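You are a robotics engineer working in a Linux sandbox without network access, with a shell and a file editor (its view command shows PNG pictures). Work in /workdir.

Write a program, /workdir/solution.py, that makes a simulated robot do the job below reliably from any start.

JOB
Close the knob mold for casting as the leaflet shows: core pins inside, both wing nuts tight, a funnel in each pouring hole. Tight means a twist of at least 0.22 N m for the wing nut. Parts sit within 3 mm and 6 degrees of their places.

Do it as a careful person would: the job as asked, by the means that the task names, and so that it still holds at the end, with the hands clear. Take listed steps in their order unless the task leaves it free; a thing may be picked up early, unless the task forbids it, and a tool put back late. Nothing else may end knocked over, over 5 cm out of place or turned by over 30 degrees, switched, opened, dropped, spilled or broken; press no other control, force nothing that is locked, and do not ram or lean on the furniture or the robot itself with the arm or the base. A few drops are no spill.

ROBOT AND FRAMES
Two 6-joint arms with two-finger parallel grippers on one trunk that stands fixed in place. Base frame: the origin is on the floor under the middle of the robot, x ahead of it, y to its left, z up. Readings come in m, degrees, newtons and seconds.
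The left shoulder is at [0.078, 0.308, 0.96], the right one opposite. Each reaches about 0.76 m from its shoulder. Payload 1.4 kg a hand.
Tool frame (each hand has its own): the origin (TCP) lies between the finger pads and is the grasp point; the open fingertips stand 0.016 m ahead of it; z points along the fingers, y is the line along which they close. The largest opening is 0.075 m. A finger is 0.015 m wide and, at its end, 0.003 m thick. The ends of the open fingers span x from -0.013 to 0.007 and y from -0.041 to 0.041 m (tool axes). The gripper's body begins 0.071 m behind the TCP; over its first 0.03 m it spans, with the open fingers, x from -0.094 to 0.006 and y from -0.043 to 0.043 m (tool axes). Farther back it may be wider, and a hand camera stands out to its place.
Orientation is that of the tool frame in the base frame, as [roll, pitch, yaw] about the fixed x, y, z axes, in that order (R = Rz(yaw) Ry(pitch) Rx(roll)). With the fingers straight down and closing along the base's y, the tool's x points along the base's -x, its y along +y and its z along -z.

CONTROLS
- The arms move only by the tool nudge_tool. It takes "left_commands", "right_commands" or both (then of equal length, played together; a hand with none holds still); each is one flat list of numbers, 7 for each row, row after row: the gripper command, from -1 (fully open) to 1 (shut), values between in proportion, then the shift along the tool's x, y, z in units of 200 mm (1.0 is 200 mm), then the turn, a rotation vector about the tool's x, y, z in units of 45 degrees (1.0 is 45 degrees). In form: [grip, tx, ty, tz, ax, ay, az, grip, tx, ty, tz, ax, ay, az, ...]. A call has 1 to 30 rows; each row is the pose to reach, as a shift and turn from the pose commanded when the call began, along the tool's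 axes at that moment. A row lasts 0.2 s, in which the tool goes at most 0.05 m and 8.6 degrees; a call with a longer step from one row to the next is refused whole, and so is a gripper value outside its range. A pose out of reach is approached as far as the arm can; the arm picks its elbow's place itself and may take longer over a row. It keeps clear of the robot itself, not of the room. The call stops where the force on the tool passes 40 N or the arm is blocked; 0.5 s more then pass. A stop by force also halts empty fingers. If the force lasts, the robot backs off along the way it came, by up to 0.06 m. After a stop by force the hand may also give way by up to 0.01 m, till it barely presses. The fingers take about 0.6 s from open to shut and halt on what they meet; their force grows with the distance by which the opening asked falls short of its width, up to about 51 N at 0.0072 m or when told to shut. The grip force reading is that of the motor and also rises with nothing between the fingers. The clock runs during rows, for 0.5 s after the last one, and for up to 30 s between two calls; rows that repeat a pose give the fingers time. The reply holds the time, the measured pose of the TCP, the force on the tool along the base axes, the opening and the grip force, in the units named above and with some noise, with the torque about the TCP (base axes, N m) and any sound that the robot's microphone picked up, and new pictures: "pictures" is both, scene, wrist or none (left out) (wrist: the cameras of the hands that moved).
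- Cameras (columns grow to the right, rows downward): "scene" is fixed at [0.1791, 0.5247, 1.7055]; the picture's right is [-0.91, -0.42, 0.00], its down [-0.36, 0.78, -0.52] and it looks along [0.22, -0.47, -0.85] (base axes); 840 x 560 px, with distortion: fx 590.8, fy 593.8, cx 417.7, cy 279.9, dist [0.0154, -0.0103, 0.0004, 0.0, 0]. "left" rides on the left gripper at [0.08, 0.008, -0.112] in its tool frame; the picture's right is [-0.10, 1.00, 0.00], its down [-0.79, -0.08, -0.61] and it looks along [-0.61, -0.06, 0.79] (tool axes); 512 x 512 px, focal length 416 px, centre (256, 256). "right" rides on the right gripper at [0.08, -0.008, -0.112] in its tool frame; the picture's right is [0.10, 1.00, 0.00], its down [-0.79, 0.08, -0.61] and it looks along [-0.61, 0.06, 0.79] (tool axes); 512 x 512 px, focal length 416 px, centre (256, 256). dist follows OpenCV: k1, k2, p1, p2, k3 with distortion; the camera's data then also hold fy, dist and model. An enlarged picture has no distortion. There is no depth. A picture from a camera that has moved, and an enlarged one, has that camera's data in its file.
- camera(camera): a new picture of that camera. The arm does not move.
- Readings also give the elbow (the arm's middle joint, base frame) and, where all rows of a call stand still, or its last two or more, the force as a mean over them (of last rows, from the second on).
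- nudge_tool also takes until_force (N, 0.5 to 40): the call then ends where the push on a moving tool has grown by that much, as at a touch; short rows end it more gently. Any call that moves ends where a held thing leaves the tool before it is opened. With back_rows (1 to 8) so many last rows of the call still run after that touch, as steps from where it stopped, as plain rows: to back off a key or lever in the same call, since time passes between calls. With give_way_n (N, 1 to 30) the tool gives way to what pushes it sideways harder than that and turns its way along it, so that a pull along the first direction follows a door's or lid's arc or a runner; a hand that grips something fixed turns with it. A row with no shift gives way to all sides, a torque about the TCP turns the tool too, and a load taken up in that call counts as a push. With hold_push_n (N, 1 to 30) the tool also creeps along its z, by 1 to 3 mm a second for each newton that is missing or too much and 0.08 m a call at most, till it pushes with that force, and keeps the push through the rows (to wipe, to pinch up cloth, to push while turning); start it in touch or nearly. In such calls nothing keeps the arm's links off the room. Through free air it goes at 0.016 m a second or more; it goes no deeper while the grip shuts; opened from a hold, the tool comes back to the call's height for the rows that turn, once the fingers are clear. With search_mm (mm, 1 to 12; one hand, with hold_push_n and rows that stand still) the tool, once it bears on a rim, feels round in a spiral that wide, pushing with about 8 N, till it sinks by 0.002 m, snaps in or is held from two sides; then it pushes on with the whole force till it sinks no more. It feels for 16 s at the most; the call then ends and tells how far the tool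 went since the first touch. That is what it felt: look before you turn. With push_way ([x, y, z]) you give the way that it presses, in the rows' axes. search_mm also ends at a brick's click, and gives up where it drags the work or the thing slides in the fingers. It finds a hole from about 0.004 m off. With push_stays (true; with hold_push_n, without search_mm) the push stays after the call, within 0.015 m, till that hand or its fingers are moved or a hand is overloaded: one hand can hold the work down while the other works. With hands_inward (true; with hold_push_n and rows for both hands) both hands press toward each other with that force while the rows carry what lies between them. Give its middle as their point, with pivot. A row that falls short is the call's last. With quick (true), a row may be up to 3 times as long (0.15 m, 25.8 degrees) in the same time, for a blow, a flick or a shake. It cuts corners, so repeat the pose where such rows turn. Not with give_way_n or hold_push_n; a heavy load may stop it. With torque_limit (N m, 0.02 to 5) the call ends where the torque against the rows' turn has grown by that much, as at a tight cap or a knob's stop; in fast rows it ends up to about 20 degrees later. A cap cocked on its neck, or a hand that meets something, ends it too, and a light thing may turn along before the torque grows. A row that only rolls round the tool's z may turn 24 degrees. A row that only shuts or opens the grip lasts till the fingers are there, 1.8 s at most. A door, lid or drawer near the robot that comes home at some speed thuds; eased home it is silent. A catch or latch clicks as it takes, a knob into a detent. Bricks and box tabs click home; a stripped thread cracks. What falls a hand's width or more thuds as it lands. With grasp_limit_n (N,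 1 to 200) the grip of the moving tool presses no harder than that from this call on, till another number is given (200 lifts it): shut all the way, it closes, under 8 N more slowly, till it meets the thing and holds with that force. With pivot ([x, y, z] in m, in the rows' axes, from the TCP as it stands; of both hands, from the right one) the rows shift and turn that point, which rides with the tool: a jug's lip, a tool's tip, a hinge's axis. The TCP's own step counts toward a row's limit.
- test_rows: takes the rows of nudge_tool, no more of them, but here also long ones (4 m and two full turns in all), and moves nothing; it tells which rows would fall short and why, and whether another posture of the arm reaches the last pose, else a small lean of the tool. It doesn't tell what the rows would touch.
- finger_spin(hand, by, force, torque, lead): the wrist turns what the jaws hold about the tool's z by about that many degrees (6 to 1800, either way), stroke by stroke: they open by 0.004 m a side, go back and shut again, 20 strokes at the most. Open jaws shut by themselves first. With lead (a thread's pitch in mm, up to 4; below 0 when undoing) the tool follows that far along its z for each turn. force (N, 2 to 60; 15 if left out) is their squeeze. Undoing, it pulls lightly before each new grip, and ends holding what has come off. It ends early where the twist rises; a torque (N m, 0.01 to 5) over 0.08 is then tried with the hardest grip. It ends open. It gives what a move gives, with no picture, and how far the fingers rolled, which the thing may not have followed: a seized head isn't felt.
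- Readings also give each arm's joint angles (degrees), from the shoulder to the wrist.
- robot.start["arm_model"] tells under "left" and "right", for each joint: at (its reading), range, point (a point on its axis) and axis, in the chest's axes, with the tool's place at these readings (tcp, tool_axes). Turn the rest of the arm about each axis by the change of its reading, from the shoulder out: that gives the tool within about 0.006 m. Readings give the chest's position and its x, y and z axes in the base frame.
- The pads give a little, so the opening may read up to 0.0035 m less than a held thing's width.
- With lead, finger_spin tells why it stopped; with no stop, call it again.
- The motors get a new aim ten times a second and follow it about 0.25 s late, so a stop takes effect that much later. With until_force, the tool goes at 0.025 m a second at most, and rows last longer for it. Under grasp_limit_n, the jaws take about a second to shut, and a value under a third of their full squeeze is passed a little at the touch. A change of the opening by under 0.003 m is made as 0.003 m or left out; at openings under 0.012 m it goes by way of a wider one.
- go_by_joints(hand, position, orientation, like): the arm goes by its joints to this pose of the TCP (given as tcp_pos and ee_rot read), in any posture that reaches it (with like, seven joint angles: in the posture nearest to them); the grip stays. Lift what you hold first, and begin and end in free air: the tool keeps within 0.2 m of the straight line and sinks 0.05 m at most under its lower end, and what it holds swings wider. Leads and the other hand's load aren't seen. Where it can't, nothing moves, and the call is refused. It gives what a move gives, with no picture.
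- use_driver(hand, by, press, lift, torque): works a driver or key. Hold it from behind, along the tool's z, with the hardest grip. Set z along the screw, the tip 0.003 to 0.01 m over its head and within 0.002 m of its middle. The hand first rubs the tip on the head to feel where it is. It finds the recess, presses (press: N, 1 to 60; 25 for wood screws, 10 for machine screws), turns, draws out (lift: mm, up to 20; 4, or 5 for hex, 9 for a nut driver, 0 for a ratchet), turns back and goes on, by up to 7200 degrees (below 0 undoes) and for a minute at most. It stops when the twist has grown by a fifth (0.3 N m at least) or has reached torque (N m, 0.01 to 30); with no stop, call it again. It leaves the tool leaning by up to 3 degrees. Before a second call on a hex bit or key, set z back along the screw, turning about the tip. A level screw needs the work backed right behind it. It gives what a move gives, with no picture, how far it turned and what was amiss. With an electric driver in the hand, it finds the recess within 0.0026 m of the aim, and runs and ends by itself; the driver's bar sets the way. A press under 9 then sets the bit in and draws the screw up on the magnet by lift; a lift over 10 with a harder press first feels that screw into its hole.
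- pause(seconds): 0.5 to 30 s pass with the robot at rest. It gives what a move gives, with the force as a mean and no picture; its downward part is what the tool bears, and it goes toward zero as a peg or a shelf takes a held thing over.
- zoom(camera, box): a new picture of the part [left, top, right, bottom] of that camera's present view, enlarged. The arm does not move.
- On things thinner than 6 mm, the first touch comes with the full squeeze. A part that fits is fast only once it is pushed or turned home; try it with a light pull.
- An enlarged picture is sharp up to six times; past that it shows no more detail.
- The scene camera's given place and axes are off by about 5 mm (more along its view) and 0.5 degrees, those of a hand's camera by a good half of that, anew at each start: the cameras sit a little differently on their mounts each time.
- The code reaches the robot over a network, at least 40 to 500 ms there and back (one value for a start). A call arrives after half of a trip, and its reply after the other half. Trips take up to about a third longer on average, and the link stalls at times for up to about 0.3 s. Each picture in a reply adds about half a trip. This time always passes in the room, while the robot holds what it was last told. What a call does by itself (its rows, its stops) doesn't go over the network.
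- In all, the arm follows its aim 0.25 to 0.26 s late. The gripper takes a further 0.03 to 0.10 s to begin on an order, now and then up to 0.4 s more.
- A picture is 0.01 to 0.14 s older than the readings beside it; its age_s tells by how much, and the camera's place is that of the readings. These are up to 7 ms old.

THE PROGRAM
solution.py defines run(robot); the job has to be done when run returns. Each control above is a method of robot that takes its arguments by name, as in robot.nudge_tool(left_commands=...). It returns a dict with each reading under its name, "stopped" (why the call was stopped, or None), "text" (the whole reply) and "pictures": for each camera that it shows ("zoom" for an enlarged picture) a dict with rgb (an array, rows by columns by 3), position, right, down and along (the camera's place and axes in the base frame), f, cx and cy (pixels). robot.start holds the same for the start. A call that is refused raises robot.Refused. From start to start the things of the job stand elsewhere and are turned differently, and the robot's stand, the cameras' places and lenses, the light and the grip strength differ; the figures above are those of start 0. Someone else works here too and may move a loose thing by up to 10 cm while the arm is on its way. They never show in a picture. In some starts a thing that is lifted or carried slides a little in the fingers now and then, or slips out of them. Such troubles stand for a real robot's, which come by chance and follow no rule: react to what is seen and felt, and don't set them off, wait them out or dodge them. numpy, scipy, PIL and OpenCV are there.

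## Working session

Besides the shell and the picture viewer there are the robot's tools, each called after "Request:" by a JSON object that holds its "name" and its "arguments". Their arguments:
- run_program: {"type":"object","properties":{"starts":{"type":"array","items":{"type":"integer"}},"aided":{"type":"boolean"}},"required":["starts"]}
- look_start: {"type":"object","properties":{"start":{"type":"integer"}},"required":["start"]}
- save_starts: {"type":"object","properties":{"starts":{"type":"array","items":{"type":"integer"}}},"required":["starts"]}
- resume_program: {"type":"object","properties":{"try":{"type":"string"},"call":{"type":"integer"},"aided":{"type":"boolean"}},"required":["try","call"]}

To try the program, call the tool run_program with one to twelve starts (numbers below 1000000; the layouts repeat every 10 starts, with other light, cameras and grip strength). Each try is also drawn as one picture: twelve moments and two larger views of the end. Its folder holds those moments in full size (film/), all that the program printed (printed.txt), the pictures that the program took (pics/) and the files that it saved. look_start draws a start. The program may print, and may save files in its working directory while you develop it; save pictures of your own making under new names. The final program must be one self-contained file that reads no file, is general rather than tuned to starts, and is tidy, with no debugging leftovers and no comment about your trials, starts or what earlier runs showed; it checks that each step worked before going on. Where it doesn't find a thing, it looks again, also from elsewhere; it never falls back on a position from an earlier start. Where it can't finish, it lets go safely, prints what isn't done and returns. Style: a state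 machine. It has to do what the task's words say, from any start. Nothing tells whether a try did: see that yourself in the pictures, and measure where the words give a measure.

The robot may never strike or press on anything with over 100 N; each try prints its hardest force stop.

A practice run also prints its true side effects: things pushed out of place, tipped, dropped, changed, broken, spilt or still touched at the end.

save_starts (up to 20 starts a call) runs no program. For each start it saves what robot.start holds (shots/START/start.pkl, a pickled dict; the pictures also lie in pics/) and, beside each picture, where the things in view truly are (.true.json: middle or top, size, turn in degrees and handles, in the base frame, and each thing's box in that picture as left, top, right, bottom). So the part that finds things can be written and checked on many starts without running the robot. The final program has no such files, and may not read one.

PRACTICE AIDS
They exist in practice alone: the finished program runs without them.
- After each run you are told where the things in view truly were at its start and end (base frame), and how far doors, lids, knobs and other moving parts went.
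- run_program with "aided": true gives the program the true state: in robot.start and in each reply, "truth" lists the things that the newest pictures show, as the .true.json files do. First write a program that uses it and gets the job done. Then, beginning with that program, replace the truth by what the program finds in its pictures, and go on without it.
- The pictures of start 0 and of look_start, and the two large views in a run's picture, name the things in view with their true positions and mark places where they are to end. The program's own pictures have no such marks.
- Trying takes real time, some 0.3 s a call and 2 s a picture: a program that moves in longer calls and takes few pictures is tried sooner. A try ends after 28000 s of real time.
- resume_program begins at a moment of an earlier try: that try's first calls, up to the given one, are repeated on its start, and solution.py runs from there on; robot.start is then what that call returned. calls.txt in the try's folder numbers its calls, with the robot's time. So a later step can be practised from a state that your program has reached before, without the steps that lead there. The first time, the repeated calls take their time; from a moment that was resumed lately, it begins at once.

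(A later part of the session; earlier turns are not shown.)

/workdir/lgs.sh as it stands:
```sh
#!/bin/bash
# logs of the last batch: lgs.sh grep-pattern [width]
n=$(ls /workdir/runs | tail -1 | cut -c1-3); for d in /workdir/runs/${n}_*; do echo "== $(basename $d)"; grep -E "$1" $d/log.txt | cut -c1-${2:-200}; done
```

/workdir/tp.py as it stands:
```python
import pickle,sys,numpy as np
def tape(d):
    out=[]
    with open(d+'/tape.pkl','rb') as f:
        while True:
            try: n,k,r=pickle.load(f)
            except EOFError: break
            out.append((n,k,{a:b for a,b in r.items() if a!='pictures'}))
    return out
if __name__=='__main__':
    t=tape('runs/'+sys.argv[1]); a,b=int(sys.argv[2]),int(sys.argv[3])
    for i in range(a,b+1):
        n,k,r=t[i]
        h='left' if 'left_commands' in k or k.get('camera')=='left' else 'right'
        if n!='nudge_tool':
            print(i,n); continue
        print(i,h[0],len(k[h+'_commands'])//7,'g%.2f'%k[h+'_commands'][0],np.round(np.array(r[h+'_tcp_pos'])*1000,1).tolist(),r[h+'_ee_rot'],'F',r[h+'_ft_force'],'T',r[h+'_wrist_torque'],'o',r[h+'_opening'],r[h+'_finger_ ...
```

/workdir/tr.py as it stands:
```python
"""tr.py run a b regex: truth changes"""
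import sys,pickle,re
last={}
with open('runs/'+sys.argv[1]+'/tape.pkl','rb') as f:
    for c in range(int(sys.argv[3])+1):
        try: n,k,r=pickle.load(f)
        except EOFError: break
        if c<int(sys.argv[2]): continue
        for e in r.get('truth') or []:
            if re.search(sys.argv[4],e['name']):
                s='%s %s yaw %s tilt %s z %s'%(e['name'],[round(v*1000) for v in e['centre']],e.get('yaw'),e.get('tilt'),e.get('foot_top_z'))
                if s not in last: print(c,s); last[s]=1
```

Request:
{"name": "run_program", "arguments": {"starts": [80,81,82,83,84,85,86,87,88,89], "aided": true}}

```text
start 80: the program ran to its end; ended at 2488 s after 1453 calls; force stops 3, the hardest at 40 N; side effects: none; picture: runs/047_start80/film.png
truly, at the start (base frame, m): pink mold half middle [0.387, -0.032, 0.765], turned -30.0 degrees; teal mold half middle [0.666, 0.273, 0.765], turned 137.0 degrees; clamp plate middle [0.635, -0.155, 0.766], turned -90.0 degrees; core pin middle [0.377, 0.13, 0.766], turned -135.0 degrees; small funnel middle [0.414, -0.204, 0.773], turned 139.0 degrees; core pin middle [0.623, 0.017, 0.766], turned -171.0 degrees; small funnel middle [0.368, -0.277, 0.762], turned 20.0 degrees; wing nut middle [0.401, 0.058, 0.759], turned 171.0 degrees; wing nut middle [0.572, 0.176, 0.759], turned 177.0 degrees; clamp base middle [0.525, 0.035, 0.795], turned -90.0 degrees; mold project board middle [0.535, 0.035, 0.755], turned -90.0 degrees
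truly, at the end (base frame, m): pink mold half middle [0.533, -0.064, 0.78], turned -87.0 degrees; teal mold half middle [0.533, -0.064, 0.804], turned 93.0 degrees; clamp plate middle [0.534, -0.065, 0.823], turned -87.0 degrees; small funnel middle [0.535, -0.088, 0.833], turned 145.0 degrees; small funnel middle [0.532, -0.04, 0.833], turned 55.0 degrees; wing nut middle [0.538, -0.147, 0.839], turned 67.0 degrees; wing nut middle [0.529, 0.017, 0.839], turned -145.0 degrees
The mold is closed: core pins inside, both wing nuts tight, a funnel in each pouring hole.

start 81: the program ran to its end; ended at 2037 s after 1163 calls; force stops 1, the hardest at 40 N; side effects: none; picture: runs/047_start81/film.png
truly, at the start (base frame, m): pink mold half middle [0.404, 0.001, 0.765], turned 25.0 degrees; teal mold half middle [0.665, 0.045, 0.765], turned -144.0 degrees; clamp plate middle [0.635, -0.155, 0.766], turned -90.0 degrees; core pin middle [0.643, 0.129, 0.766], turned 165.0 degrees; small funnel middle [0.363, -0.295, 0.762], turned 123.0 degrees; core pin middle [0.56, 0.239, 0.766], turned -106.0 degrees; small funnel middle [0.538, -0.286, 0.773], turned -127.0 degrees; wing nut middle [0.402, -0.235, 0.759], turned -90.0 degrees; wing nut middle [0.384, 0.093, 0.759], turned -4.0 degrees; clamp base middle [0.525, 0.035, 0.795], turned -90.0 degrees; mold project board middle [0.535, 0.035, 0.755], turned -90.0 degrees
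truly, at the end (base frame, m): pink mold half middle [0.509, 0.049, 0.78], turned -99.0 degrees; teal mold half middle [0.509, 0.049, 0.804], turned 81.0 degrees; clamp plate middle [0.509, 0.05, 0.823], turned -99.0 degrees; small funnel middle [0.505, 0.026, 0.833], turned 143.0 degrees; small funnel middle [0.513, 0.073, 0.833], turned -58.0 degrees; wing nut middle [0.495, -0.032, 0.839], turned -112.0 degrees
The mold is closed: core pins inside, both wing nuts tight, a funnel in each pouring hole.

start 82: the program ran to its end; ended at 1902 s after 1034 calls; force stops 0; side effects: none; picture: runs/047_start82/film.png
truly, at the start (base frame, m): pink mold half middle [0.411, 0.344, 0.765], turned 24.0 degrees; teal mold half middle [0.641, 0.076, 0.765], turned -86.0 degrees; clamp plate middle [0.635, -0.105, 0.766], turned -90.0 degrees; core pin middle [0.507, 0.29, 0.766], turned -55.0 degrees; small funnel middle [0.363, 0.1, 0.762], turned 158.0 degrees; core pin middle [0.383, -0.014, 0.766], turned -57.0 degrees; small funnel middle [0.568, -0.176, 0.773], turned -63.0 degrees; wing nut middle [0.389, -0.072, 0.759], turned -121.0 degrees; wing nut middle [0.38, -0.139, 0.759], turned -114.0 degrees; clamp base middle [0.525, 0.085, 0.795], turned -90.0 degrees; mold project board middle [0.535, 0.085, 0.755], turned -90.0 degrees
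truly, at the end (base frame, m): pink mold half middle [0.538, 0.129, 0.78], turned -71.0 degrees; teal mold half middle [0.538, 0.128, 0.804], turned -71.0 degrees; clamp plate middle [0.537, 0.128, 0.823], turned -71.0 degrees; core pin middle [0.546, 0.106, 0.789], turned -82.0 degrees; small funnel middle [0.53, 0.151, 0.833], turned 27.0 degrees; core pin middle [0.53, 0.151, 0.789], turned -15.0 degrees; small funnel middle [0.546, 0.105, 0.833], turned -60.0 degrees; wing nut middle [0.565, 0.051, 0.839], turned -103.0 degrees; wing nut middle [0.511, 0.206, 0.839], turned -86.0 degrees
The mold is closed: core pins inside, both wing nuts tight, a funnel in each pouring hole.

start 83: the program ran to its end; ended at 1506 s after 885 calls; force stops 0; side effects: none; picture: runs/047_start83/film.png
truly, at the start (base frame, m): pink mold half middle [0.308, 0.387, 0.765], turned -128.0 degrees; teal mold half middle [0.496, 0.318, 0.765], turned 50.0 degrees; clamp plate middle [0.535, -0.105, 0.766], turned -90.0 degrees; core pin middle [0.315, 0.077, 0.766], turned -64.0 degrees; small funnel middle [0.472, -0.176, 0.773], turned 168.0 degrees; core pin middle [0.309, 0.018, 0.766], turned 14.0 degrees; small funnel middle [0.332, -0.265, 0.752], turned -27.0 degrees; wing nut middle [0.323, 0.154, 0.759], turned -154.0 degrees; wing nut middle [0.61, 0.069, 0.751], turned -59.0 degrees; clamp base middle [0.425, 0.085, 0.795], turned -90.0 degrees; mold project board middle [0.435, 0.085, 0.755], turned -90.0 degrees; green t-shirt middle [0.615, -0.424, 0.775], its own corners (two of the hem, then the upper outer ends) [[0.572, -0.424, 0.745], [0.615, -0.44, 0.745], [0.664, -0.504, 0.745], [0.604, -0.318, 0.747]], the middle of its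 top edge [0.666, -0.399, 0.745], 20% lying open; shirt basket middle [0.62, -0.42, 0.765], turned -90.0 degrees
truly, at the end (base frame, m): teal mold half middle [0.424, 0.086, 0.804], turned -91.0 degrees; clamp plate middle [0.424, 0.086, 0.823], turned -92.0 degrees; core pin middle [0.423, 0.062, 0.789], turned 10.0 degrees; small funnel middle [0.423, 0.063, 0.833], turned -15.0 degrees; core pin middle [0.424, 0.11, 0.789], turned -124.0 degrees; small funnel middle [0.424, 0.111, 0.833], turned 89.0 degrees; wing nut middle [0.425, 0.167, 0.839], turned 96.0 degrees; wing nut middle [0.422, 0.003, 0.839], turned 72.0 degrees; green t-shirt middle [0.615, -0.424, 0.775], its own corners (two of the hem, then the upper outer ends) [[0.572, -0.424, 0.745], [0.615, -0.44, 0.745], [0.664, -0.504, 0.745], [0.604, -0.318, 0.747]], the middle of its top edge [0.666, -0.399, 0.745], 20% lying open; shirt basket middle [0.62, -0.42, 0.765], turned -90.0 degrees
The mold is closed: core pins inside, both wing nuts tight, a funnel in each pouring hole.

start 84: the program ran to its end; ended at 1921 s after 1041 calls; force stops 0; side effects: none; picture: runs/047_start84/film.png
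truly, at the start (base frame, m): pink mold half middle [0.508, 0.24, 0.765], turned 98.0 degrees; teal mold half middle [0.631, 0.214, 0.765], turned -88.0 degrees; clamp plate middle [0.585, -0.155, 0.766], turned -90.0 degrees; core pin middle [0.557, 0.33, 0.766], turned 20.0 degrees; small funnel middle [0.38, -0.288, 0.773], turned -21.0 degrees; core pin middle [0.419, 0.311, 0.766], turned -153.0 degrees; small funnel middle [0.394, -0.028, 0.773], turned -61.0 degrees; wing nut middle [0.344, 0.048, 0.759], turned 87.0 degrees; wing nut middle [0.57, 0.003, 0.759], turned -40.0 degrees; clamp base middle [0.475, 0.035, 0.795], turned -90.0 degrees; mold project board middle [0.485, 0.035, 0.755], turned -90.0 degrees
truly, at the end (base frame, m): pink mold half middle [0.474, 0.035, 0.78], turned 89.0 degrees; teal mold half middle [0.474, 0.035, 0.804], turned -91.0 degrees; clamp plate middle [0.474, 0.035, 0.823], turned -92.0 degrees; core pin middle [0.473, 0.011, 0.789], turned 6.0 degrees; small funnel middle [0.475, 0.06, 0.833], turned -23.0 degrees; core pin middle [0.475, 0.059, 0.789], turned 100.0 degrees; small funnel middle [0.473, 0.012, 0.833], turned 163.0 degrees; wing nut middle [0.475, 0.117, 0.839], turned -90.0 degrees; wing nut middle [0.472, -0.047, 0.839], turned 148.0 degrees
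The mold is closed: core pins inside, both wing nuts tight, a funnel in each pouring hole.

start 85: the program ran to its end; ended at 2722 s after 886 calls; force stops 0; side effects: none; picture: runs/047_start85/film.png
truly, at the start (base frame, m): pink mold half middle [0.388, 0.114, 0.765], turned 0.0 degrees; teal mold half middle [0.455, 0.315, 0.765], turned -128.0 degrees; clamp plate middle [0.635, -0.155, 0.766], turned -90.0 degrees; core pin middle [0.396, -0.068, 0.766], turned 50.0 degrees; small funnel middle [0.394, -0.245, 0.773], turned -17.0 degrees; core pin middle [0.406, -0.031, 0.766], turned -24.0 degrees; small funnel middle [0.439, 0.032, 0.773], turned -125.0 degrees; wing nut middle [0.648, -0.023, 0.759], turned 28.0 degrees; wing nut middle [0.365, 0.029, 0.751], turned -24.0 degrees; clamp base middle [0.525, 0.035, 0.795], turned -90.0 degrees; mold project board middle [0.535, 0.035, 0.755], turned -90.0 degrees
truly, at the end (base frame, m): pink mold half middle [0.465, 0.033, 0.778], turned -95.0 degrees; teal mold half middle [0.455, 0.315, 0.765], turned -128.0 degrees; clamp plate middle [0.635, -0.155, 0.766], turned -90.0 degrees; core pin middle [0.396, -0.068, 0.766], turned 50.0 degrees; small funnel middle [0.394, -0.245, 0.773], turned -17.0 degrees; core pin middle [0.461, 0.053, 0.791], turned 125.0 degrees; small funnel middle [0.416, 0.029, 0.763], turned -101.0 degrees; wing nut middle [0.631, 0.039, 0.762], turned 16.0 degrees; wing nut middle [0.364, 0.029, 0.751], turned -24.0 degrees
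Not done: 1 x pink mold half not in place, 2 x core pin not in place, 1 x teal mold half not in place, 1 x clamp plate not in place, 2 x wing nut not in place, 2 x funnel not in place, wing nuts not tight. Last trouble: a pink mold half is not to be found.

start 86: the program ran to its end; ended at 1553 s after 558 calls; force stops 1, the hardest at 40 N; side effects: none; picture: runs/047_start86/film.png
truly, at the start (base frame, m): pink mold half middle [0.458, 0.388, 0.765], turned 126.0 degrees; teal mold half middle [0.573, 0.245, 0.765], turned 73.0 degrees; clamp plate middle [0.535, -0.005, 0.766], turned -90.0 degrees; core pin middle [0.53, 0.483, 0.766], turned 121.0 degrees; small funnel middle [0.444, -0.063, 0.773], turned 97.0 degrees; core pin middle [0.454, 0.501, 0.766], turned 146.0 degrees; small funnel middle [0.41, -0.135, 0.773], turned -102.0 degrees; wing nut middle [0.329, 0.154, 0.759], turned -79.0 degrees; wing nut middle [0.267, 0.209, 0.75], turned 25.0 degrees; clamp base middle [0.425, 0.185, 0.795], turned -90.0 degrees; mold project board middle [0.435, 0.185, 0.755], turned -90.0 degrees
truly, at the end (base frame, m): pink mold half middle [0.425, 0.185, 0.78], turned -90.0 degrees; teal mold half middle [0.425, 0.184, 0.804], turned 90.0 degrees; clamp plate middle [0.426, 0.185, 0.823], turned -90.0 degrees; small funnel middle [0.444, -0.063, 0.773], turned 97.0 degrees; small funnel middle [0.41, -0.135, 0.773], turned -102.0 degrees; wing nut middle [0.425, 0.103, 0.842], turned -90.0 degrees; wing nut middle [0.267, 0.209, 0.75], turned 25.0 degrees; clamp base middle [0.425, 0.185, 0.795], turned -90.0 degrees; green t-shirt middle [0.615, -0.324, 0.775], its own corners (two of the hem, then the upper outer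 ends) [[0.572, -0.324, 0.745], [0.615, -0.34, 0.745], [0.664, -0.404, 0.745], [0.604, -0.218, 0.747]], the middle of its top edge [0.666, -0.299, 0.745], 20% lying open; mold project board middle [0.435, 0.185, 0.755], turned -90.0 degrees; shirt basket middle [0.62, -0.32, 0.765], turned -90.0 degrees
Not done: 1 x wing nut not in place, 2 x funnel not in place, wing nuts not tight. Last trouble: there is no way to take the wing nut.

start 87: the program ran to its end; ended at 1547 s after 938 calls; force stops 0; side effects: none; picture: runs/047_start87/film.png
truly, at the start (base frame, m): pink mold half middle [0.245, 0.315, 0.765], turned 51.0 degrees; teal mold half middle [0.507, 0.372, 0.765], turned -13.0 degrees; clamp plate middle [0.485, -0.105, 0.766], turned -90.0 degrees; core pin middle [0.417, 0.311, 0.766], turned -25.0 degrees; small funnel middle [0.387, -0.221, 0.773], turned -106.0 degrees; small funnel middle [0.216, 0.028, 0.762], turned 160.0 degrees; wing nut middle [0.304, -0.131, 0.759], turned -162.0 degrees; wing nut middle [0.271, 0.084, 0.759], turned -11.0 degrees; clamp base middle [0.375, 0.085, 0.795], turned -90.0 degrees; mold project board middle [0.385, 0.085, 0.755], turned -90.0 degrees; mold leaflet middle [0.691, -0.016, 0.873], turned -82.0 degrees
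truly, at the end (base frame, m): pink mold half middle [0.372, 0.087, 0.78], turned -90.0 degrees; teal mold half middle [0.372, 0.088, 0.804], turned -90.0 degrees; clamp plate middle [0.373, 0.088, 0.823], turned -90.0 degrees; core pin middle [0.372, 0.112, 0.789], turned -9.0 degrees; small funnel middle [0.372, 0.064, 0.833], turned 135.0 degrees; core pin middle [0.372, 0.064, 0.789], turned 168.0 degrees; small funnel middle [0.373, 0.112, 0.833], turned 87.0 degrees; wing nut middle [0.373, 0.169, 0.839], turned -84.0 degrees; wing nut middle [0.372, 0.005, 0.84], turned 179.0 degrees; green t-shirt middle [0.565, -0.424, 0.775], its own corners (two of the hem, then the upper outer ends) [[0.522, -0.424, 0.745], [0.565, -0.44, 0.745], [0.614, -0.504, 0.745], [0.554, -0.318, 0.747]], the middle of its top edge [0.616, -0.399, 0.745], 20% lying open; shirt basket middle [0.57, -0.42, 0.765], turned -90.0 degrees; shirt basket middle [0.57, 0.59, 0.765], turned -90.0 degrees; clamp base middle [0.372, 0.087, 0.795], turned -90.0 degrees; mold project board middle [0.384, 0.086, 0.755], turned -90.0 degrees
The mold is closed: core pins inside, both wing nuts tight, a funnel in each pouring hole.

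start 88: the program ran to its end; ended at 2959 s after 1297 calls; force stops 1, the hardest at 40 N; side effects: none; picture: runs/047_start88/film.png
truly, at the start (base frame, m): pink mold half middle [0.284, 0.476, 0.765], turned -120.0 degrees; teal mold half middle [0.425, 0.409, 0.765], turned 177.0 degrees; clamp plate middle [0.485, -0.005, 0.766], turned -90.0 degrees; core pin middle [0.574, 0.347, 0.746], turned 89.0 degrees; small funnel middle [0.552, 0.012, 0.762], turned 79.0 degrees; core pin middle [0.467, 0.223, 0.766], turned -44.0 degrees; small funnel middle [0.553, -0.075, 0.762], turned -5.0 degrees; wing nut middle [0.336, 0.002, 0.759], turned 61.0 degrees; wing nut middle [0.419, -0.05, 0.759], turned -9.0 degrees; clamp base middle [0.375, 0.185, 0.795], turned -90.0 degrees; mold project board middle [0.385, 0.185, 0.755], turned -90.0 degrees; green t-shirt middle [0.565, -0.324, 0.775], its own corners (two of the hem, then the upper outer ends) [[0.522, -0.324, 0.745], [0.565, -0.34, 0.745], [0.614, -0.404, 0.745], [0.554, -0.218, 0.747]], the middle of its top edge [0.616, -0.299, 0.745], 20% lying open; shirt basket middle [0.57, -0.32, 0.765], turned -90.0 degrees; mold leaflet middle [0.693, 0.238, 0.873], turned -91.0 degrees
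truly, at the end (base frame, m): pink mold half middle [0.376, 0.185, 0.78], turned -91.0 degrees; teal mold half middle [0.376, 0.186, 0.804], turned 89.0 degrees; clamp plate middle [0.376, 0.186, 0.823], turned -91.0 degrees; core pin middle [0.376, 0.209, 0.789], turned 130.0 degrees; small funnel middle [0.377, 0.209, 0.833], turned -104.0 degrees; core pin middle [0.376, 0.162, 0.789], turned 45.0 degrees; small funnel middle [0.376, 0.162, 0.833], turned 11.0 degrees; wing nut middle [0.374, 0.103, 0.839], turned 178.0 degrees; wing nut middle [0.377, 0.267, 0.839], turned -69.0 degrees; green t-shirt middle [0.565, -0.324, 0.775], its own corners (two of the hem, then the upper outer ends) [[0.522, -0.324, 0.745], [0.565, -0.34, 0.745], [0.614, -0.404, 0.745], [0.554, -0.218, 0.747]], the middle of its top edge [0.616, -0.299, 0.745], 20% lying open; clamp base middle [0.376, 0.185, 0.795], turned -91.0 degrees; shirt basket middle [0.57, -0.32, 0.765], turned -90.0 degrees; mold project board middle [0.385, 0.185, 0.755], turned -90.0 degrees
The mold is closed: core pins inside, both wing nuts tight, a funnel in each pouring hole.

start 89: the program ran to its end; ended at 2396 s after 932 calls; force stops 0; side effects: km lower is still touched; picture: runs/047_start89/film.png
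truly, at the start (base frame, m): pink mold half middle [0.416, 0.362, 0.765], turned -178.0 degrees; teal mold half middle [0.568, 0.155, 0.765], turned 90.0 degrees; clamp plate middle [0.535, -0.155, 0.766], turned -90.0 degrees; core pin middle [0.504, -0.031, 0.766], turned 89.0 degrees; small funnel middle [0.385, -0.13, 0.773], turned -165.0 degrees; core pin middle [0.507, 0.148, 0.766], turned -50.0 degrees; small funnel middle [0.249, -0.256, 0.752], turned 93.0 degrees; wing nut middle [0.437, -0.122, 0.759], turned -98.0 degrees; wing nut middle [0.341, 0.008, 0.759], turned 31.0 degrees; clamp base middle [0.425, 0.035, 0.795], turned -90.0 degrees; mold project board middle [0.435, 0.035, 0.755], turned -90.0 degrees; green t-shirt middle [0.616, -0.474, 0.775], its own corners (two of the hem, then the upper outer ends) [[0.572, -0.474, 0.745], [0.615, -0.49, 0.745], [0.664, -0.554, 0.745], [0.605, -0.368, 0.747]], the middle of its top edge [0.666, -0.449, 0.745], 20% lying open; mold leaflet middle [0.721, 0.12, 0.873], turned -92.0 degrees; shirt basket middle [0.62, -0.47, 0.765], turned -90.0 degrees
truly, at the end (base frame, m): pink mold half middle [0.269, 0.416, 0.947], turned 100.0 degrees; teal mold half middle [0.568, 0.155, 0.765], turned 90.0 degrees; clamp plate middle [0.535, -0.155, 0.766], turned -90.0 degrees; core pin middle [0.273, 0.392, 0.955], turned -31.0 degrees; core pin middle [0.264, 0.439, 0.956], turned -1.0 degrees; small funnel middle [0.249, -0.256, 0.752], turned 93.0 degrees; green t-shirt middle [0.616, -0.474, 0.775], its own corners (two of the hem, then the upper outer ends) [[0.572, -0.474, 0.745], [0.615, -0.49, 0.745], [0.664, -0.554, 0.745], [0.605, -0.368, 0.747]], the middle of its top edge [0.666, -0.449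, 0.745], 20% lying open; purple t-shirt middle [0.625, 0.544, 0.775], its own corners (two of the hem, then the upper outer ends) [[0.668, 0.544, 0.745], [0.625, 0.56, 0.745], [0.576, 0.624, 0.745], [0.635, 0.438, 0.747]], the middle of its top edge [0.574, 0.52, 0.745], 20% lying open; shirt basket middle [0.62, 0.54, 0.765], turned -90.0 degrees; shirt basket middle [0.62, -0.47, 0.765], turned -90.0 degrees; clamp base middle [0.409, 0.078, 0.795], turned -41.0 degrees
Not done: 1 x core pin not in place, 1 x teal mold half not in place, 1 x clamp plate not in place, 2 x wing nut not in place, 2 x funnel not in place, wing nuts not tight. Last trouble: a core pin is not to be found.
```

```bash
cd /workdir; ./lgs.sh 'SETBACK' 110 | awk '/^==/{print; n=0; next} {n++; if(n<=14) print}'
```

```text
== 047_start80
[293 656s] SETBACK TAKE the fingers did not get to the wing nut
[431 922s] SETBACK PUSH there is no way to take the wing nut
[436 931s] SETBACK PUSH there is no way to take the wing nut
[439 935s] SETBACK PUSH there is no way to take the wing nut
[1184 2096s] SETBACK TIGHTEN a wing nut is not to be seen on its stud
[1197 2125s] SETBACK AUDIT a wing nut is not to be seen on its stud
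== 047_start81
[293 630s] SETBACK INSERT the mold is not where it was
[363 783s] SETBACK TAKE the fingers missed the wing nut
[374 823s] SETBACK TAKE the fingers missed the wing nut
[379 853s] SETBACK TAKE the wing nut is not where it was
== 047_start82
[205 512s] SETBACK INSERT the mold is not where it was
[636 1388s] SETBACK SCREW a wing nut does not run down its stud
== 047_start83
== 047_start84
[266 563s] SETBACK TAKE the fingers did not get to the wing nut
[383 799s] SETBACK PUSH there is no way to take the wing nut
[466 1089s] SETBACK TAKE the fingers did not get to the wing nut
== 047_start85
[216 550s] SETBACK INSERT the core pin did not stay in its place
[480 1290s] SETBACK AUDIT the pink mold half did not stay in its place
[601 1792s] SETBACK SEARCH a pink mold half is not to be found
[695 2091s] SETBACK SEARCH a pink mold half is not to be found
[787 2392s] SETBACK SEARCH a pink mold half is not to be found
[884 2714s] SETBACK SEARCH a pink mold half is not to be found
== 047_start86
[118 341s] SETBACK TAKE there is no way on with the core pin
[165 413s] SETBACK TAKE there is no way on with the core pin
[289 664s] SETBACK TAKE the fingers did not get to the wing nut
[377 841s] SETBACK PUSH there is no way to take the wing nut
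[505 1266s] SETBACK SEARCH a wing nut is not to be found
[511 1285s] SETBACK PUSH there is no way to take the wing nut
[522 1360s] SETBACK TAKE the fingers did not get to the wing nut
[523 1362s] SETBACK PUSH there is no way to take the wing nut
[527 1374s] SETBACK PUSH there is no way to take the wing nut
[530 1379s] SETBACK PUSH there is no way to take the wing nut
[533 1397s] SETBACK PUSH there is no way to take the wing nut
[536 1402s] SETBACK PUSH there is no way to take the wing nut
[539 1429s] SETBACK PUSH there is no way to take the wing nut
[542 1456s] SETBACK PUSH there is no way to take the wing nut
== 047_start87
[219 476s] SETBACK INSERT the teal mold half slipped out of the fingers
== 047_start88
[248 590s] SETBACK TAKE the fingers did not get to the wing nut
[383 987s] SETBACK PUSH there is no way to take the wing nut
[387 993s] SETBACK PUSH there is no way to take the wing nut
[391 1011s] SETBACK PUSH there is no way to take the wing nut
[395 1037s] SETBACK PUSH there is no way to take the wing nut
[399 1064s] SETBACK PUSH there is no way to take the wing nut
[403 1081s] SETBACK PUSH there is no way to take the wing nut
[407 1097s] SETBACK PUSH there is no way to take the wing nut
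[411 1115s] SETBACK PUSH there is no way to take the wing nut
[881 1934s] SETBACK TAKE the funnel is not where it was
[1203 2769s] SETBACK SEARCH a funnel is not to be found
== 047_start89
[282 695s] SETBACK INSERT the core pin did not stay in its place
[494 1224s] SETBACK SEARCH a core pin is not to be found
[640 1611s] SETBACK SEARCH a core pin is not to be found
[786 2001s] SETBACK SEARCH a core pin is not to be found
[930 2387s] SETBACK SEARCH a core pin is not to be found
```

```bash
cd /workdir; awk -F'[][ ]' '$2>=165 && $2<=225' runs/047_start85/log.txt | cut -c1-170 | head -90; python3 tr.py 047_start85 165 260 'pink|pin$|base' | cut -c1-170 | head -40
```

```text
[165 475s] mold 0.98 384 [1.5 2.7 -0.8 0. -0.3 0.5]
[165 475s] level 0.967 0.971 [0.6 0.2 -0.3 -0. -0.2 0. ]
[165 475s] PLACED pink mold half 2 0.967 858 [-0.2 0.5 -0.1 0. -0. 0. ]
[165 475s] colour pink mold half 1
[165 475s] >> CHOOSE
[165 475s] plan core pin left 0.756 True w 0.012 lean put 4.95 part tilt 0.104
[165 475s] >> TAKE
[167 483s] spot core pin 0.804 145 [-0.1 0.7 -0.7 -1.2 0.4 0.7]
[167 483s] approach [-0. 1.1 -0.7 -1.2 0.4 0. ] lean 5.94
[171 488s] straddle False [-0.2 1.9 -2.1 0.3 0.1 -0. ] [-4.8, 3.5, 0.9]
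[172 489s] closed 0.0106 52.8 [0.3 1.6 -2.1 0.3 -0.1 -0. ]
[174 491s] load 0.889 60 0.786 [-0.4 -0.4 -0.7 0.2 -0.2 0. ]
[174 491s] >> INSERT
[179 502s] mold 0.946 954 [-1.8 -2.8 -1. -0.1 0.6 -0.6]
[182 506s] hover [1.3 -0. 17.3 -0.2 -0.1 -0.1]
[185 509s] hover [-0.3 -0.9 13.3 0.1 0.1 -0.1]
[188 512s] hover [-1.8 -0.3 11. 0.2 -0. 0.1]
[189 515s] down [2.1 0.2 8.2 0.4 -0.5 -0.2] [3.6, -3.0, 5.7]
[191 515s] seen [2.2 -0.2 9.3 0.4 -0.7 -0.2]
[194 519s] hover [-2.5 1.5 10.2 0.5 0.6 0. ]
[195 522s] down [2.7 -0.1 9.4 0.5 -0.9 -0. ] [3.4, -3.0, 6.0]
[197 522s] seen [2.1 -0.3 9.9 0.5 -1.2 -0. ]
[200 526s] hover [2.2 -0.7 12.9 -0.3 0. -0. ]
[201 529s] down [0.5 -0.1 4.8 -0.1 -0.2 -0.2] [-0.3, 1.0, 1.4]
[202 530s] seat [0.7 1.3 -0.4 0. -0.2 0.1] [-3.4, 2.5, 2.1]
[207 538s] mold 0.472 1018 [0.2 0.8 1.5 0. -0.3 0.4]
[210 541s] mold 0.288 972 [-0.8 1.5 2.2 0.3 -0.4 -0.6]
[213 546s] mold 0.348 1015 [2.1 3.1 2.6 0. -0.6 0.5]
[216 550s] mold 0.313 1168 [1.5 3.9 0.7 -0.4 -0.7 0.5]
[216 550s] SETBACK INSERT the core pin did not stay in its place
[216 550s] >> RECOVER
[216 550s] >> CHOOSE
[216 550s] >> SEARCH
[218 555s] mold 0.468 776 [1.5 1.5 2.2 0.1 -0.8 0.3]
[223 573s] mold 0.628 901 [0.8 2.6 0.9 0.6 -0.4 0.8]
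165 pink mold half [525, 35, 780] yaw -90.0 tilt 0 z [0.766, 0.795]
165 core pin [396, -68, 766] yaw 50.0 tilt 0 z [0.751, 0.781]
165 core pin [406, -31, 766] yaw -24.0 tilt 0 z [0.751, 0.781]
165 clamp base [525, 35, 795] yaw -90.0 tilt 0 z [0.751, 0.839]
172 core pin [406, -31, 766] yaw -24.0 tilt 1 z [0.751, 0.781]
173 core pin [406, -30, 814] yaw -24.0 tilt 1 z [0.799, 0.829]
175 core pin [496, 67, 842] yaw 172.0 tilt 3 z [0.827, 0.858]
176 core pin [526, 61, 845] yaw 143.0 tilt 0 z [0.83, 0.86]
177 core pin [526, 64, 831] yaw 143.0 tilt 0 z [0.816, 0.846]
180 core pin [527, 59, 807] yaw 143.0 tilt 1 z [0.792, 0.822]
183 core pin [525, 59, 803] yaw 143.0 tilt 1 z [0.788, 0.818]
186 core pin [524, 59, 801] yaw 143.0 tilt 1 z [0.786, 0.816]
188 core pin [524, 59, 801] yaw 143.0 tilt 1 z [0.785, 0.816]
189 core pin [528, 59, 799] yaw 143.0 tilt 0 z [0.784, 0.814]
192 core pin [523, 61, 799] yaw 143.0 tilt 1 z [0.784, 0.814]
195 core pin [527, 59, 799] yaw 143.0 tilt 0 z [0.784, 0.814]
196 pink mold half [526, 35, 780] yaw -90.0 tilt 0 z [0.766, 0.795]
198 core pin [527, 59, 801] yaw 143.0 tilt 1 z [0.786, 0.817]
201 core pin [526, 59, 794] yaw 143.0 tilt 1 z [0.779, 0.809]
202 core pin [526, 59, 789] yaw 143.0 tilt 1 z [0.774, 0.804]
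204 core pin [525, 59, 789] yaw 145.0 tilt 0 z [0.774, 0.804]
205 pink mold half [520, 38, 811] yaw -90.0 tilt 2 z [0.795, 0.827]
205 core pin [521, 62, 820] yaw 145.0 tilt 2 z [0.805, 0.835]
208 pink mold half [508, 20, 862] yaw -94.0 tilt 24 z [0.825, 0.899]
208 core pin [507, 41, 876] yaw 138.0 tilt 24 z [0.86, 0.893]
211 pink mold half [501, 55, 870] yaw -20.0 tilt 25 z [0.83, 0.909]
211 core pin [476, 62, 869] yaw -141.0 tilt 25 z [0.852, 0.886]
214 pink mold half [538, 93, 867] yaw -34.0 tilt 19 z [0.834, 0.9]
214 core pin [518, 109, 869] yaw -162.0 tilt 19 z [0.853, 0.886]
216 core pin [518, 109, 869] yaw -161.0 tilt 19 z [0.853, 0.886]
217 pink mold half [484, 42, 934] yaw -62.0 tilt 26 z [0.901, 0.967]
217 core pin [469, 63, 938] yaw 173.0 tilt 26 z [0.921, 0.955]
219 pink mold half [259, 468, 952] yaw 82.0 tilt 7 z [0.931, 0.974]
219 core pin [255, 443, 959] yaw -43.0 tilt 7 z [0.943, 0.975]
220 pink mold half [259, 467, 952] yaw 82.0 tilt 7 z [0.931, 0.974]
220 core pin [255, 443, 959] yaw -43.0 tilt 7 z [0.943, 0.974]
224 core pin [255, 443, 958] yaw -43.0 tilt 7 z [0.943, 0.974]
226 core pin [254, 443, 958] yaw -43.0 tilt 7 z [0.943, 0.974]
229 pink mold half [259, 467, 952] yaw 82.0 tilt 7 z [0.93, 0.973]
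230 pink mold half [258, 467, 952] yaw 82.0 tilt 7 z [0.93, 0.973]
```

```bash
cd /workdir; sed -n '/^def pink_shape/,/^def plate/p' src/c_parts.py;  sed -n '/^def pin_shape/,/^def funnel/p' src/c_parts.py; python3 tp.py 047_start85 200 206 | cut -c1-220; ls runs/047_start85/t02[01]*; ls runs/047_start85/pics | awk -F_ '$1>=197 && $1<=208' | tr '\n' ' '; awk -F'[][ ]' '$2>=262 && $2<=275' runs/047_start89/log.txt | cut -c1-170 | head -30; python3 tr.py 047_start89 262 275 'pink|pin$|base' | cut -c1-170 | head -40
```

```text
def pink_shape():
    shape = Shape(2).box(109.9, 55.8, 0, PINK_TOP)
    for x in (-1, 1):
        shape.ring(x * CAVITY_X, 0, PINK_TOP, 12.1)
        for y in (-1, 1):
            shape.lathe([(4.6, PINK_TOP), (2.5, PINK_TOP + 5.3)], 46 * x, 19 * y, weight=0.5)
    return shape


def teal_shape():
    shape = Shape(2).box(109.9, 55.8, 0, TEAL_TOP)
    return shape.ring(-CAVITY_X, 0, TEAL_TOP, 5.75).ring(CAVITY_X, 0, TEAL_TOP, 5.75)


def plate_shape():
def pin_shape():
    profile = [(3.2, 0), (4, 0.8), (4, 10.4), (6, 10.4), (6, 28.4), (4.55, 30)]
    return Shape(0.8).lathe(profile, rings=(0.7, 0, 0, 1, 0.6, 0.6))


def funnel_shape():
200 zoom
201 l 8 g1.00 [521.0, 50.1, 813.5] [176.8, -4.7, 48.0] F [-0.3, 1.0, 1.4] T [0.0, 0.08, -0.04] o 0.0106 52.9  
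202 l 3 g1.00 [521.3, 51.4, 808.3] [176.8, -4.8, 48.3] F [-3.4, 2.5, 2.1] T [-0.04, 0.04, -0.06] o 0.0106 53.5  
203 l 1 g1.00 [521.5, 51.4, 809.4] [176.7, -4.8, 48.2] F [-3.5, 1.7, 1.6] T [-0.06, -0.03, -0.05] o 0.0106 53.2  
204 l 1 g0.31 [521.7, 51.9, 809.6] [176.8, -4.9, 48.3] F [0.1, 0.5, 1.3] T [0.01, 0.02, 0.02] o 0.0154 0.1  
205 l 2 g0.31 [517.3, 54.3, 842.3] [178.3, -4.7, 48.0] F [-0.8, 0.4, -3.7] T [0.04, -0.06, 0.0] o 0.0154 0.0  
206 camera
runs/047_start85/t0200_060_look.jpg
199_left.json 199_left.png 201_left.json 201_left.png 204_zoom.json 204_zoom.png [263 652s] hover [-0.6 -0.2 11.9 -0.3 0.1 -0. ]
[264 656s] down [0.3 0.4 1.1 0.3 0.2 0.2] [-1.4, 1.3, 1.1]
[265 657s] seat [1.1 0.8 -1.4 -0.1 0.2 0.2] [2.4, -0.8, 6.7]
[270 664s] mold 0.302 1092 [-0.1 0.7 1.6 -0.2 0.4 0.2]
[273 672s] mold 0.352 1108 [5.3 -0.3 -0.9 -0.9 1.5 -2.1]
262 pink mold half [426, 35, 780] yaw 90.0 tilt 0 z [0.766, 0.795]
262 core pin [425, 10, 789] yaw -45.0 tilt 0 z [0.774, 0.804]
262 core pin [424, 58, 802] yaw -20.0 tilt 1 z [0.787, 0.817]
262 clamp base [425, 35, 795] yaw -90.0 tilt 0 z [0.751, 0.839]
264 pink mold half [425, 35, 780] yaw 90.0 tilt 0 z [0.766, 0.795]
264 core pin [425, 59, 792] yaw -19.0 tilt 1 z [0.776, 0.807]
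265 core pin [425, 59, 789] yaw -20.0 tilt 1 z [0.774, 0.804]
267 core pin [425, 10, 789] yaw -44.0 tilt 0 z [0.774, 0.804]
267 core pin [425, 58, 789] yaw -19.0 tilt 0 z [0.774, 0.804]
268 pink mold half [424, 37, 817] yaw 90.0 tilt 1 z [0.802, 0.833]
268 core pin [424, 13, 825] yaw -44.0 tilt 1 z [0.81, 0.841]
268 core pin [424, 61, 826] yaw -19.0 tilt 1 z [0.811, 0.841]
269 pink mold half [424, 37, 818] yaw 90.0 tilt 1 z [0.802, 0.834]
269 core pin [424, 13, 826] yaw -44.0 tilt 1 z [0.811, 0.841]
269 core pin [424, 61, 827] yaw -19.0 tilt 1 z [0.812, 0.842]
271 pink mold half [418, 74, 867] yaw -79.0 tilt 14 z [0.841, 0.893]
271 core pin [412, 97, 878] yaw 145.0 tilt 14 z [0.861, 0.894]
271 core pin [421, 50, 873] yaw 170.0 tilt 14 z [0.856, 0.889]
271 clamp base [428, 36, 795] yaw -92.0 tilt 0 z [0.751, 0.839]
274 pink mold half [378, 100, 849] yaw -44.0 tilt 25 z [0.81, 0.888]
274 core pin [358, 116, 848] yaw -174.0 tilt 25 z [0.832, 0.865]
274 core pin [391, 85, 865] yaw -147.0 tilt 25 z [0.848, 0.883]
```

```bash
cd /workdir; for s in 80 81 82 83 84 85 86 87 88 89; do echo "== $s"; grep -E "straddle|closed|\] plan " runs/047_start$s/log.txt | awk '/ plan /{k=$4 $5; next} /straddle/{printf "%s %s %s %s %s %s | ", $1, k, $4, $5,$6,$7; if($4=="True") printf "F %s %s %s ", $(NF-2),$(NF-1),$NF; getline; if($3=="closed") print "o", $4; else {print ""; k=$4 $5}}' | grep -E "True|pin" | cut -c1-120; done
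```

```text
== 80
[112 pinkmold False [-0.1 0.1 0.5 | o 0.0532
[136 corepin False [-0.3 -0.4 0.4 | o 0.0104
[183 corepin False [1.7 -0. 1.4 | o 0.0104
[260 clampplate True [-1.7 -1.5 0.2 | F [-3.4, -0.1, 3.7] o 0.0496
[293 wingnut True [1.1 -2.3 12. | F [-1.1, 3.4, 10.6] 
[314 wingnut True [1.1 1.2 0.1 | F [-0.6, 0.3, 4.6] o 0.0158
[463 wingnut True [-0.1 -0.1 -1.7 | F [0.6, -1.5, 2.0] o 0.0158
== 81
[121 pinkmold False [-0. 0.3 -1. | o 0.053
[152 corepin False [-0.2 0.5 -0.1 | o 0.0104
[199 corepin False [0.9 0.1 1. | o 0.0104
[229 tealmold True [1.4 1.3 0.5 | F [-7.1, -4.0, 1.5] o 0.056
[287 clampplate True [0.3 -0.6 0.8 | F [0.5, -0.6, 2.5] o 0.0496
[329 clampplate True [-1.4 -0.7 -0.2 | F [-4.0, -0.4, 2.7] o 0.0497
[361 wingnut True [0.3 0.1 1.9 | F [-2.6, 2.7, 2.0] o 0
[372 wingnut True [0.8 0.7 2.6 | F [-0.4, -0.3, 1.7] o 0.0151
[393 wingnut True [1.9 0.7 0.4 | F [0.8, 0.8, 1.6] o 0.0414
[412 wingnut True [-2. 2.9 1. | F [-1.5, 1.4, 2.9] o 0.0157
[502 wingnut True [0.3 -0.3 1.3 | F [-1.8, -0.1, 4.3] o 0.0157
== 82
[140 pinkmold False [-1.2 -0.2 -0.1 | o 0.0531
[171 corepin False [-0.7 -0.9 0.5 | o 0.0104
[198 corepin False [1.2 -0.2 1.2 | o 0.0104
[225 corepin False [0.5 0.9 -0.7 | o 0.0104
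[255 tealmold True [-0.5 0.4 0.2 | F [-4.2, 0.4, 0.7] o 0.0561
[404 clampplate True [-1.1 1.2 0.7 | F [1.8, -1.7, 2.3] o 0.049
[447 wingnut True [-0. 0.3 0.9 | F [0.1, -0.5, 3.7] o 0.0157
[520 wingnut True [1.6 0.2 5.2 | F [-0.7, -0.9, 4.0] o 0.0418
[536 wingnut True [-0.2 1. 2. | F [-1.5, 3.4, 3.8] o 0.0158
== 83
[94 pinkmold False [-0.7 0.8 0.4 | o 0.053
[118 corepin False [0.8 0.7 0.4 | o 0.0105
[139 corepin False [-0.9 -0.3 -0.3 | o 0.0105
[224 wingnut True [2.1 -1.1 2.4 | F [3.0, -0.9, 1.4] o 0.0158
[338 wingnut True [0.7 -1.6 2.3 | F [-1.3, 2.3, 8.9] o 0.0417
[353 wingnut True [0.9 -0.1 1. | F [1.3, 0.3, 2.1] o 0.0158
[850 funnelright True [-0.1 -0.4 -1.3 | F [1.1, 0.1, 1.0] o 0.0321
== 84
[112 pinkmold False [1. 1. 0.1 | o 0.053
[138 corepin False [-0.9 1.1 0.5 | o 0.0105
[174 corepin False [-0.2 0.6 -0.4 | o 0.0105
[205 tealmold True [0.7 0.1 0.2 | F [0.9, 0.0, 0.6] o 0.0562
[266 wingnut True [0.9 -0.2 6.6 | F [-1.2, -2.0, 8.4] 
[291 wingnut True [1.3 -2.1 2.2 | F [-0.4, 0.6, 2.6] o 0.0413
[307 wingnut True [-2.5 -1. 2.4 | F [-0.1, -0.5, 4.3] o 0.0156
[450 wingnut True [-1.1 2.7 1.4 | F [-0.2, -0.9, 3.6] o 0.0121
[466 wingnut True [5.5 -0.7 1.6 | F [-1.4, 0.1, 5.3] 
[474 wingnut True [3.8 -0.7 3.4 | F [-1.7, 0.9, 4.3] o 0.0406
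[495 wingnut True [0.5 1.8 0.7 | F [2.5, 3.1, 2.8] o 0.0156
== 85
[131 pinkmold False [-1.6 -0.1 0.5 | o 0.053
[171 corepin False [-0.2 1.9 -2.1 | o 0.0106
== 86
[80 pinkmold False [-0.2 -0.1 0.8 | o 0.053
[115 corepin False [-0.9 -1.9 -3.2 | o 0.0109
[132 corepin False [-0.7 0.5 -1. | o 0.0105
[162 corepin False [0.3 -1.2 -0.4 | o 0.0105
[180 corepin False [0.9 2.7 1.3 | o 0.0105
[289 wingnut True [0.1 0. 11.7 | F [-5.1, -2.1, 22.1] 
[312 wingnut True [3.6 -1.4 -0. | F [5.4, 1.8, 3.3] o 0.0158
[522 wingnut True [-1.4 0.5 8.6 | F [-3.2, 0.0, 16.5] 
== 87
[109 pinkmold False [-0.6 -0. 0.7 | o 0.053
[135 corepin False [-0.1 1.3 -0.2 | o 0.0105
[175 corepin False [0.1 0.5 0.3 | o 0.0105
[289 wingnut True [0.3 1.9 2.2 | F [0.1, -1.6, 6.2] o 0.0411
[304 wingnut True [-1. -0.8 2.1 | F [-0.2, 0.0, 5.7] o 0.0158
[373 wingnut True [1.3 -1.8 2.3 | F [-1.4, 2.0, 3.3] o 0.041
[388 wingnut True [-0.8 -0.9 -2.2 | F [-0.4, 0.5, 2.6] o 0.0156
== 88
[91 pinkmold False [-0.2 0.7 -0.8 | o 0.053
[117 corepin False [2.1 -0.5 -0.6 | o 0.0104
[142 corepin True [1.1 -0.5 -1.5 | F [-0.6, -0.7, 1.5] o 0.0104
[157 corepin True [0.2 0.6 0.2 | F [-3.2, 1.4, 2.2] o 0.0104
[248 wingnut True [4.7 -1.2 -0.5 | F [0.3, -1.3, 3.4] 
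[274 wingnut True [0. 1. 0.3 | F [-0.2, -0.6, 4.0] o 0.0156
[346 wingnut True [-2. -3. -1.5 | F [-1.4, -2.3, 0.9] o 0.012
[371 wingnut True [1.2 -1.4 2.4 | F [-1.5, -2.5, 3.1] o 0.042
[441 wingnut True [-0.4 -0.2 0.8 | F [-3.3, -1.8, 3.9] o 0.0156
== 89
[185 pinkmold False [0.6 -0.4 -0.4 | o 0.0533
[216 corepin False [-0.7 -0.3 -1.1 | o 0.0104
[250 corepin False [-1.4 0.8 -2.2 | o 0.0104
```

```bash
cd /workdir; lg(){ awk -F'[][ ]' -v a=$2 -v b=$3 '$2>=a && $2<=b' runs/047_start$1/log.txt | grep -vE ">> |colour|level|hover|mold [01]" | cut -c1-150; }; echo 80; lg 80 285 314 | head -24;  python3 tr.py 047_start80 285 300 'nut' | cut -c1-100; lg 80 420 445 | head -30; python3 tr.py 047_start80 420 470 'nut' | cut -c1-100|head -12
```

```text
80
[285 625s] PLACED clamp plate 2 0.908 447 [-0.1 -0.2 -0.1 -0. 0. -0.2]
[285 625s] plan wing nut left 9.09 False w 0.045 lean put 30 part tilt 30
[288 650s] spot wing nut 0.801 146 [-1.5 1.4 -17.7 2. -1.7 -0.2]
[288 650s] approach [-1.5 1.4 -17.3 2.2 -0.3 -0.2] lean 28.1
[293 656s] straddle True [1.1 -2.3 12. -2.2 0.2 0. ] [-1.1, 3.4, 10.6]
[293 656s] SETBACK TAKE the fingers did not get to the wing nut
[294 658s] plan wing nut left 10.2 False w 0.045 lean put 50 part tilt 30
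[296 676s] spot wing nut 0.825 257 [-3.2 2.3 2.6 0.2 -15.2 0.5]
[296 676s] approach [-3.2 2.3 2.7 0.4 -0. 0.3] lean 10.6
[298 679s] straddle False [1. 0.3 0.8 -0.2 -0.4 -0. ] [-7.8, 1.4, 4.2]
[299 681s] closed 0.0416 51.0 [0.8 -0.2 0.9 -0.2 -0.3 0.1]
[301 682s] load 0.714 208 1.62 [1.4 0.5 0.5 -1.6 0.7 1.9]
[304 691s] relay 0 [4.3 -0.4 -1.5 -0.1 -1.2 -0.3] [-1.5, -1.5, 1.2]
[308 694s] spot wing nut 0.813 254 [-5.1 2. 1.2 -0.3 1.8 -8.1]
[308 694s] plan wing nut left 0.00288 True w 0.017 lean put 0.334 part tilt 0.334
[310 701s] spot wing nut 0.816 219 [-0.5 -0.3 -4. -0.4 -1.9 4.3]
[310 701s] approach [-0.9 -0.2 -4. -0.4 -1.9 4.3] lean 0.663
[314 706s] straddle True [1.1 1.2 0.1 0.3 -0.1 0.3] [-0.6, 0.3, 4.6]
285 wing nut [403, 58, 759] yaw 171.0 tilt 90 z [0.745, 0.774]
285 wing nut [569, 176, 759] yaw 177.0 tilt 90 z [0.745, 0.774]
299 wing nut [572, 175, 759] yaw 174.0 tilt 91 z [0.745, 0.773]
300 wing nut [572, 175, 806] yaw 175.0 tilt 91 z [0.792, 0.82]
[422 901s] stroke 1 [-0.04, 0.03, 0.03] None
[425 911s] stroke 2 [-0.03, 0.08, 0.1] None
[428 920s] stroke 3 [-0.12, 0.01, 0.08] None
[431 922s] nut 0.847 [82.5, 1.1, 78.7] 77.9 7.96
[431 922s] SETBACK PUSH there is no way to take the wing nut
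[434 928s] unrest [-0.9 -0.5 -2.1 0.2 0.3 -0. ]
[436 931s] try wing nut 0.844 1.1 87.8
[436 931s] examine [382.0, 69.0, 751.0] True wing nut
[436 931s] found [('nnel', 405, -192, 772, 1), ('nnel', 362, -267, 764, 0), (' nut', 387, 70, 742, 88)]
[436 931s] SETBACK PUSH there is no way to take the wing nut
[439 935s] try wing nut 0.85 1 88.1
[439 935s] examine [377.0, 62.0, 751.0] True wing nut
[439 935s] found [('nnel', 405, -192, 772, 1), ('nnel', 362, -267, 764, 0), (' nut', 387, 69, 742, 88)]
[439 935s] SETBACK PUSH there is no way to take the wing nut
[442 940s] try wing nut 0.854 1 86.5
[442 940s] examine [377.0, 62.0, 751.0] True wing nut
[442 940s] found [('nnel', 405, -192, 772, 1), ('nnel', 362, -267, 764, 0), (' nut', 386, 70, 747, 87)]
[442 940s] plan wing nut left 11.5 False w 0.045 lean put 45 part tilt 30
[444 964s] spot wing nut 0.807 252 [1.1 -1.5 9.8 -1. 33.3 0.7]
[444 964s] approach [1. -1.5 8.7 -5.8 0.8 0.4] lean 17.3
420 wing nut [403, 58, 759] yaw 171.0 tilt 90 z [0.745, 0.774]
420 wing nut [527, 117, 844] yaw -84.0 tilt 0 z [0.832, 0.855]
422 wing nut [527, 117, 843] yaw 98.0 tilt 0 z [0.832, 0.855]
425 wing nut [527, 117, 843] yaw -81.0 tilt 0 z [0.831, 0.854]
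426 wing nut [527, 117, 843] yaw -82.0 tilt 0 z [0.831, 0.854]
428 wing nut [527, 117, 842] yaw 99.0 tilt 0 z [0.83, 0.853]
429 wing nut [527, 117, 842] yaw 97.0 tilt 0 z [0.83, 0.853]
448 wing nut [401, 59, 806] yaw 171.0 tilt 90 z [0.792, 0.821]
449 wing nut [400, 59, 806] yaw 171.0 tilt 90 z [0.792, 0.821]
450 wing nut [411, 4, 798] yaw 120.0 tilt 32 z [0.784, 0.812]
451 wing nut [410, 5, 775] yaw 119.0 tilt 32 z [0.761, 0.79]
452 wing nut [412, 5, 765] yaw 120.0 tilt 31 z [0.751, 0.78]
```

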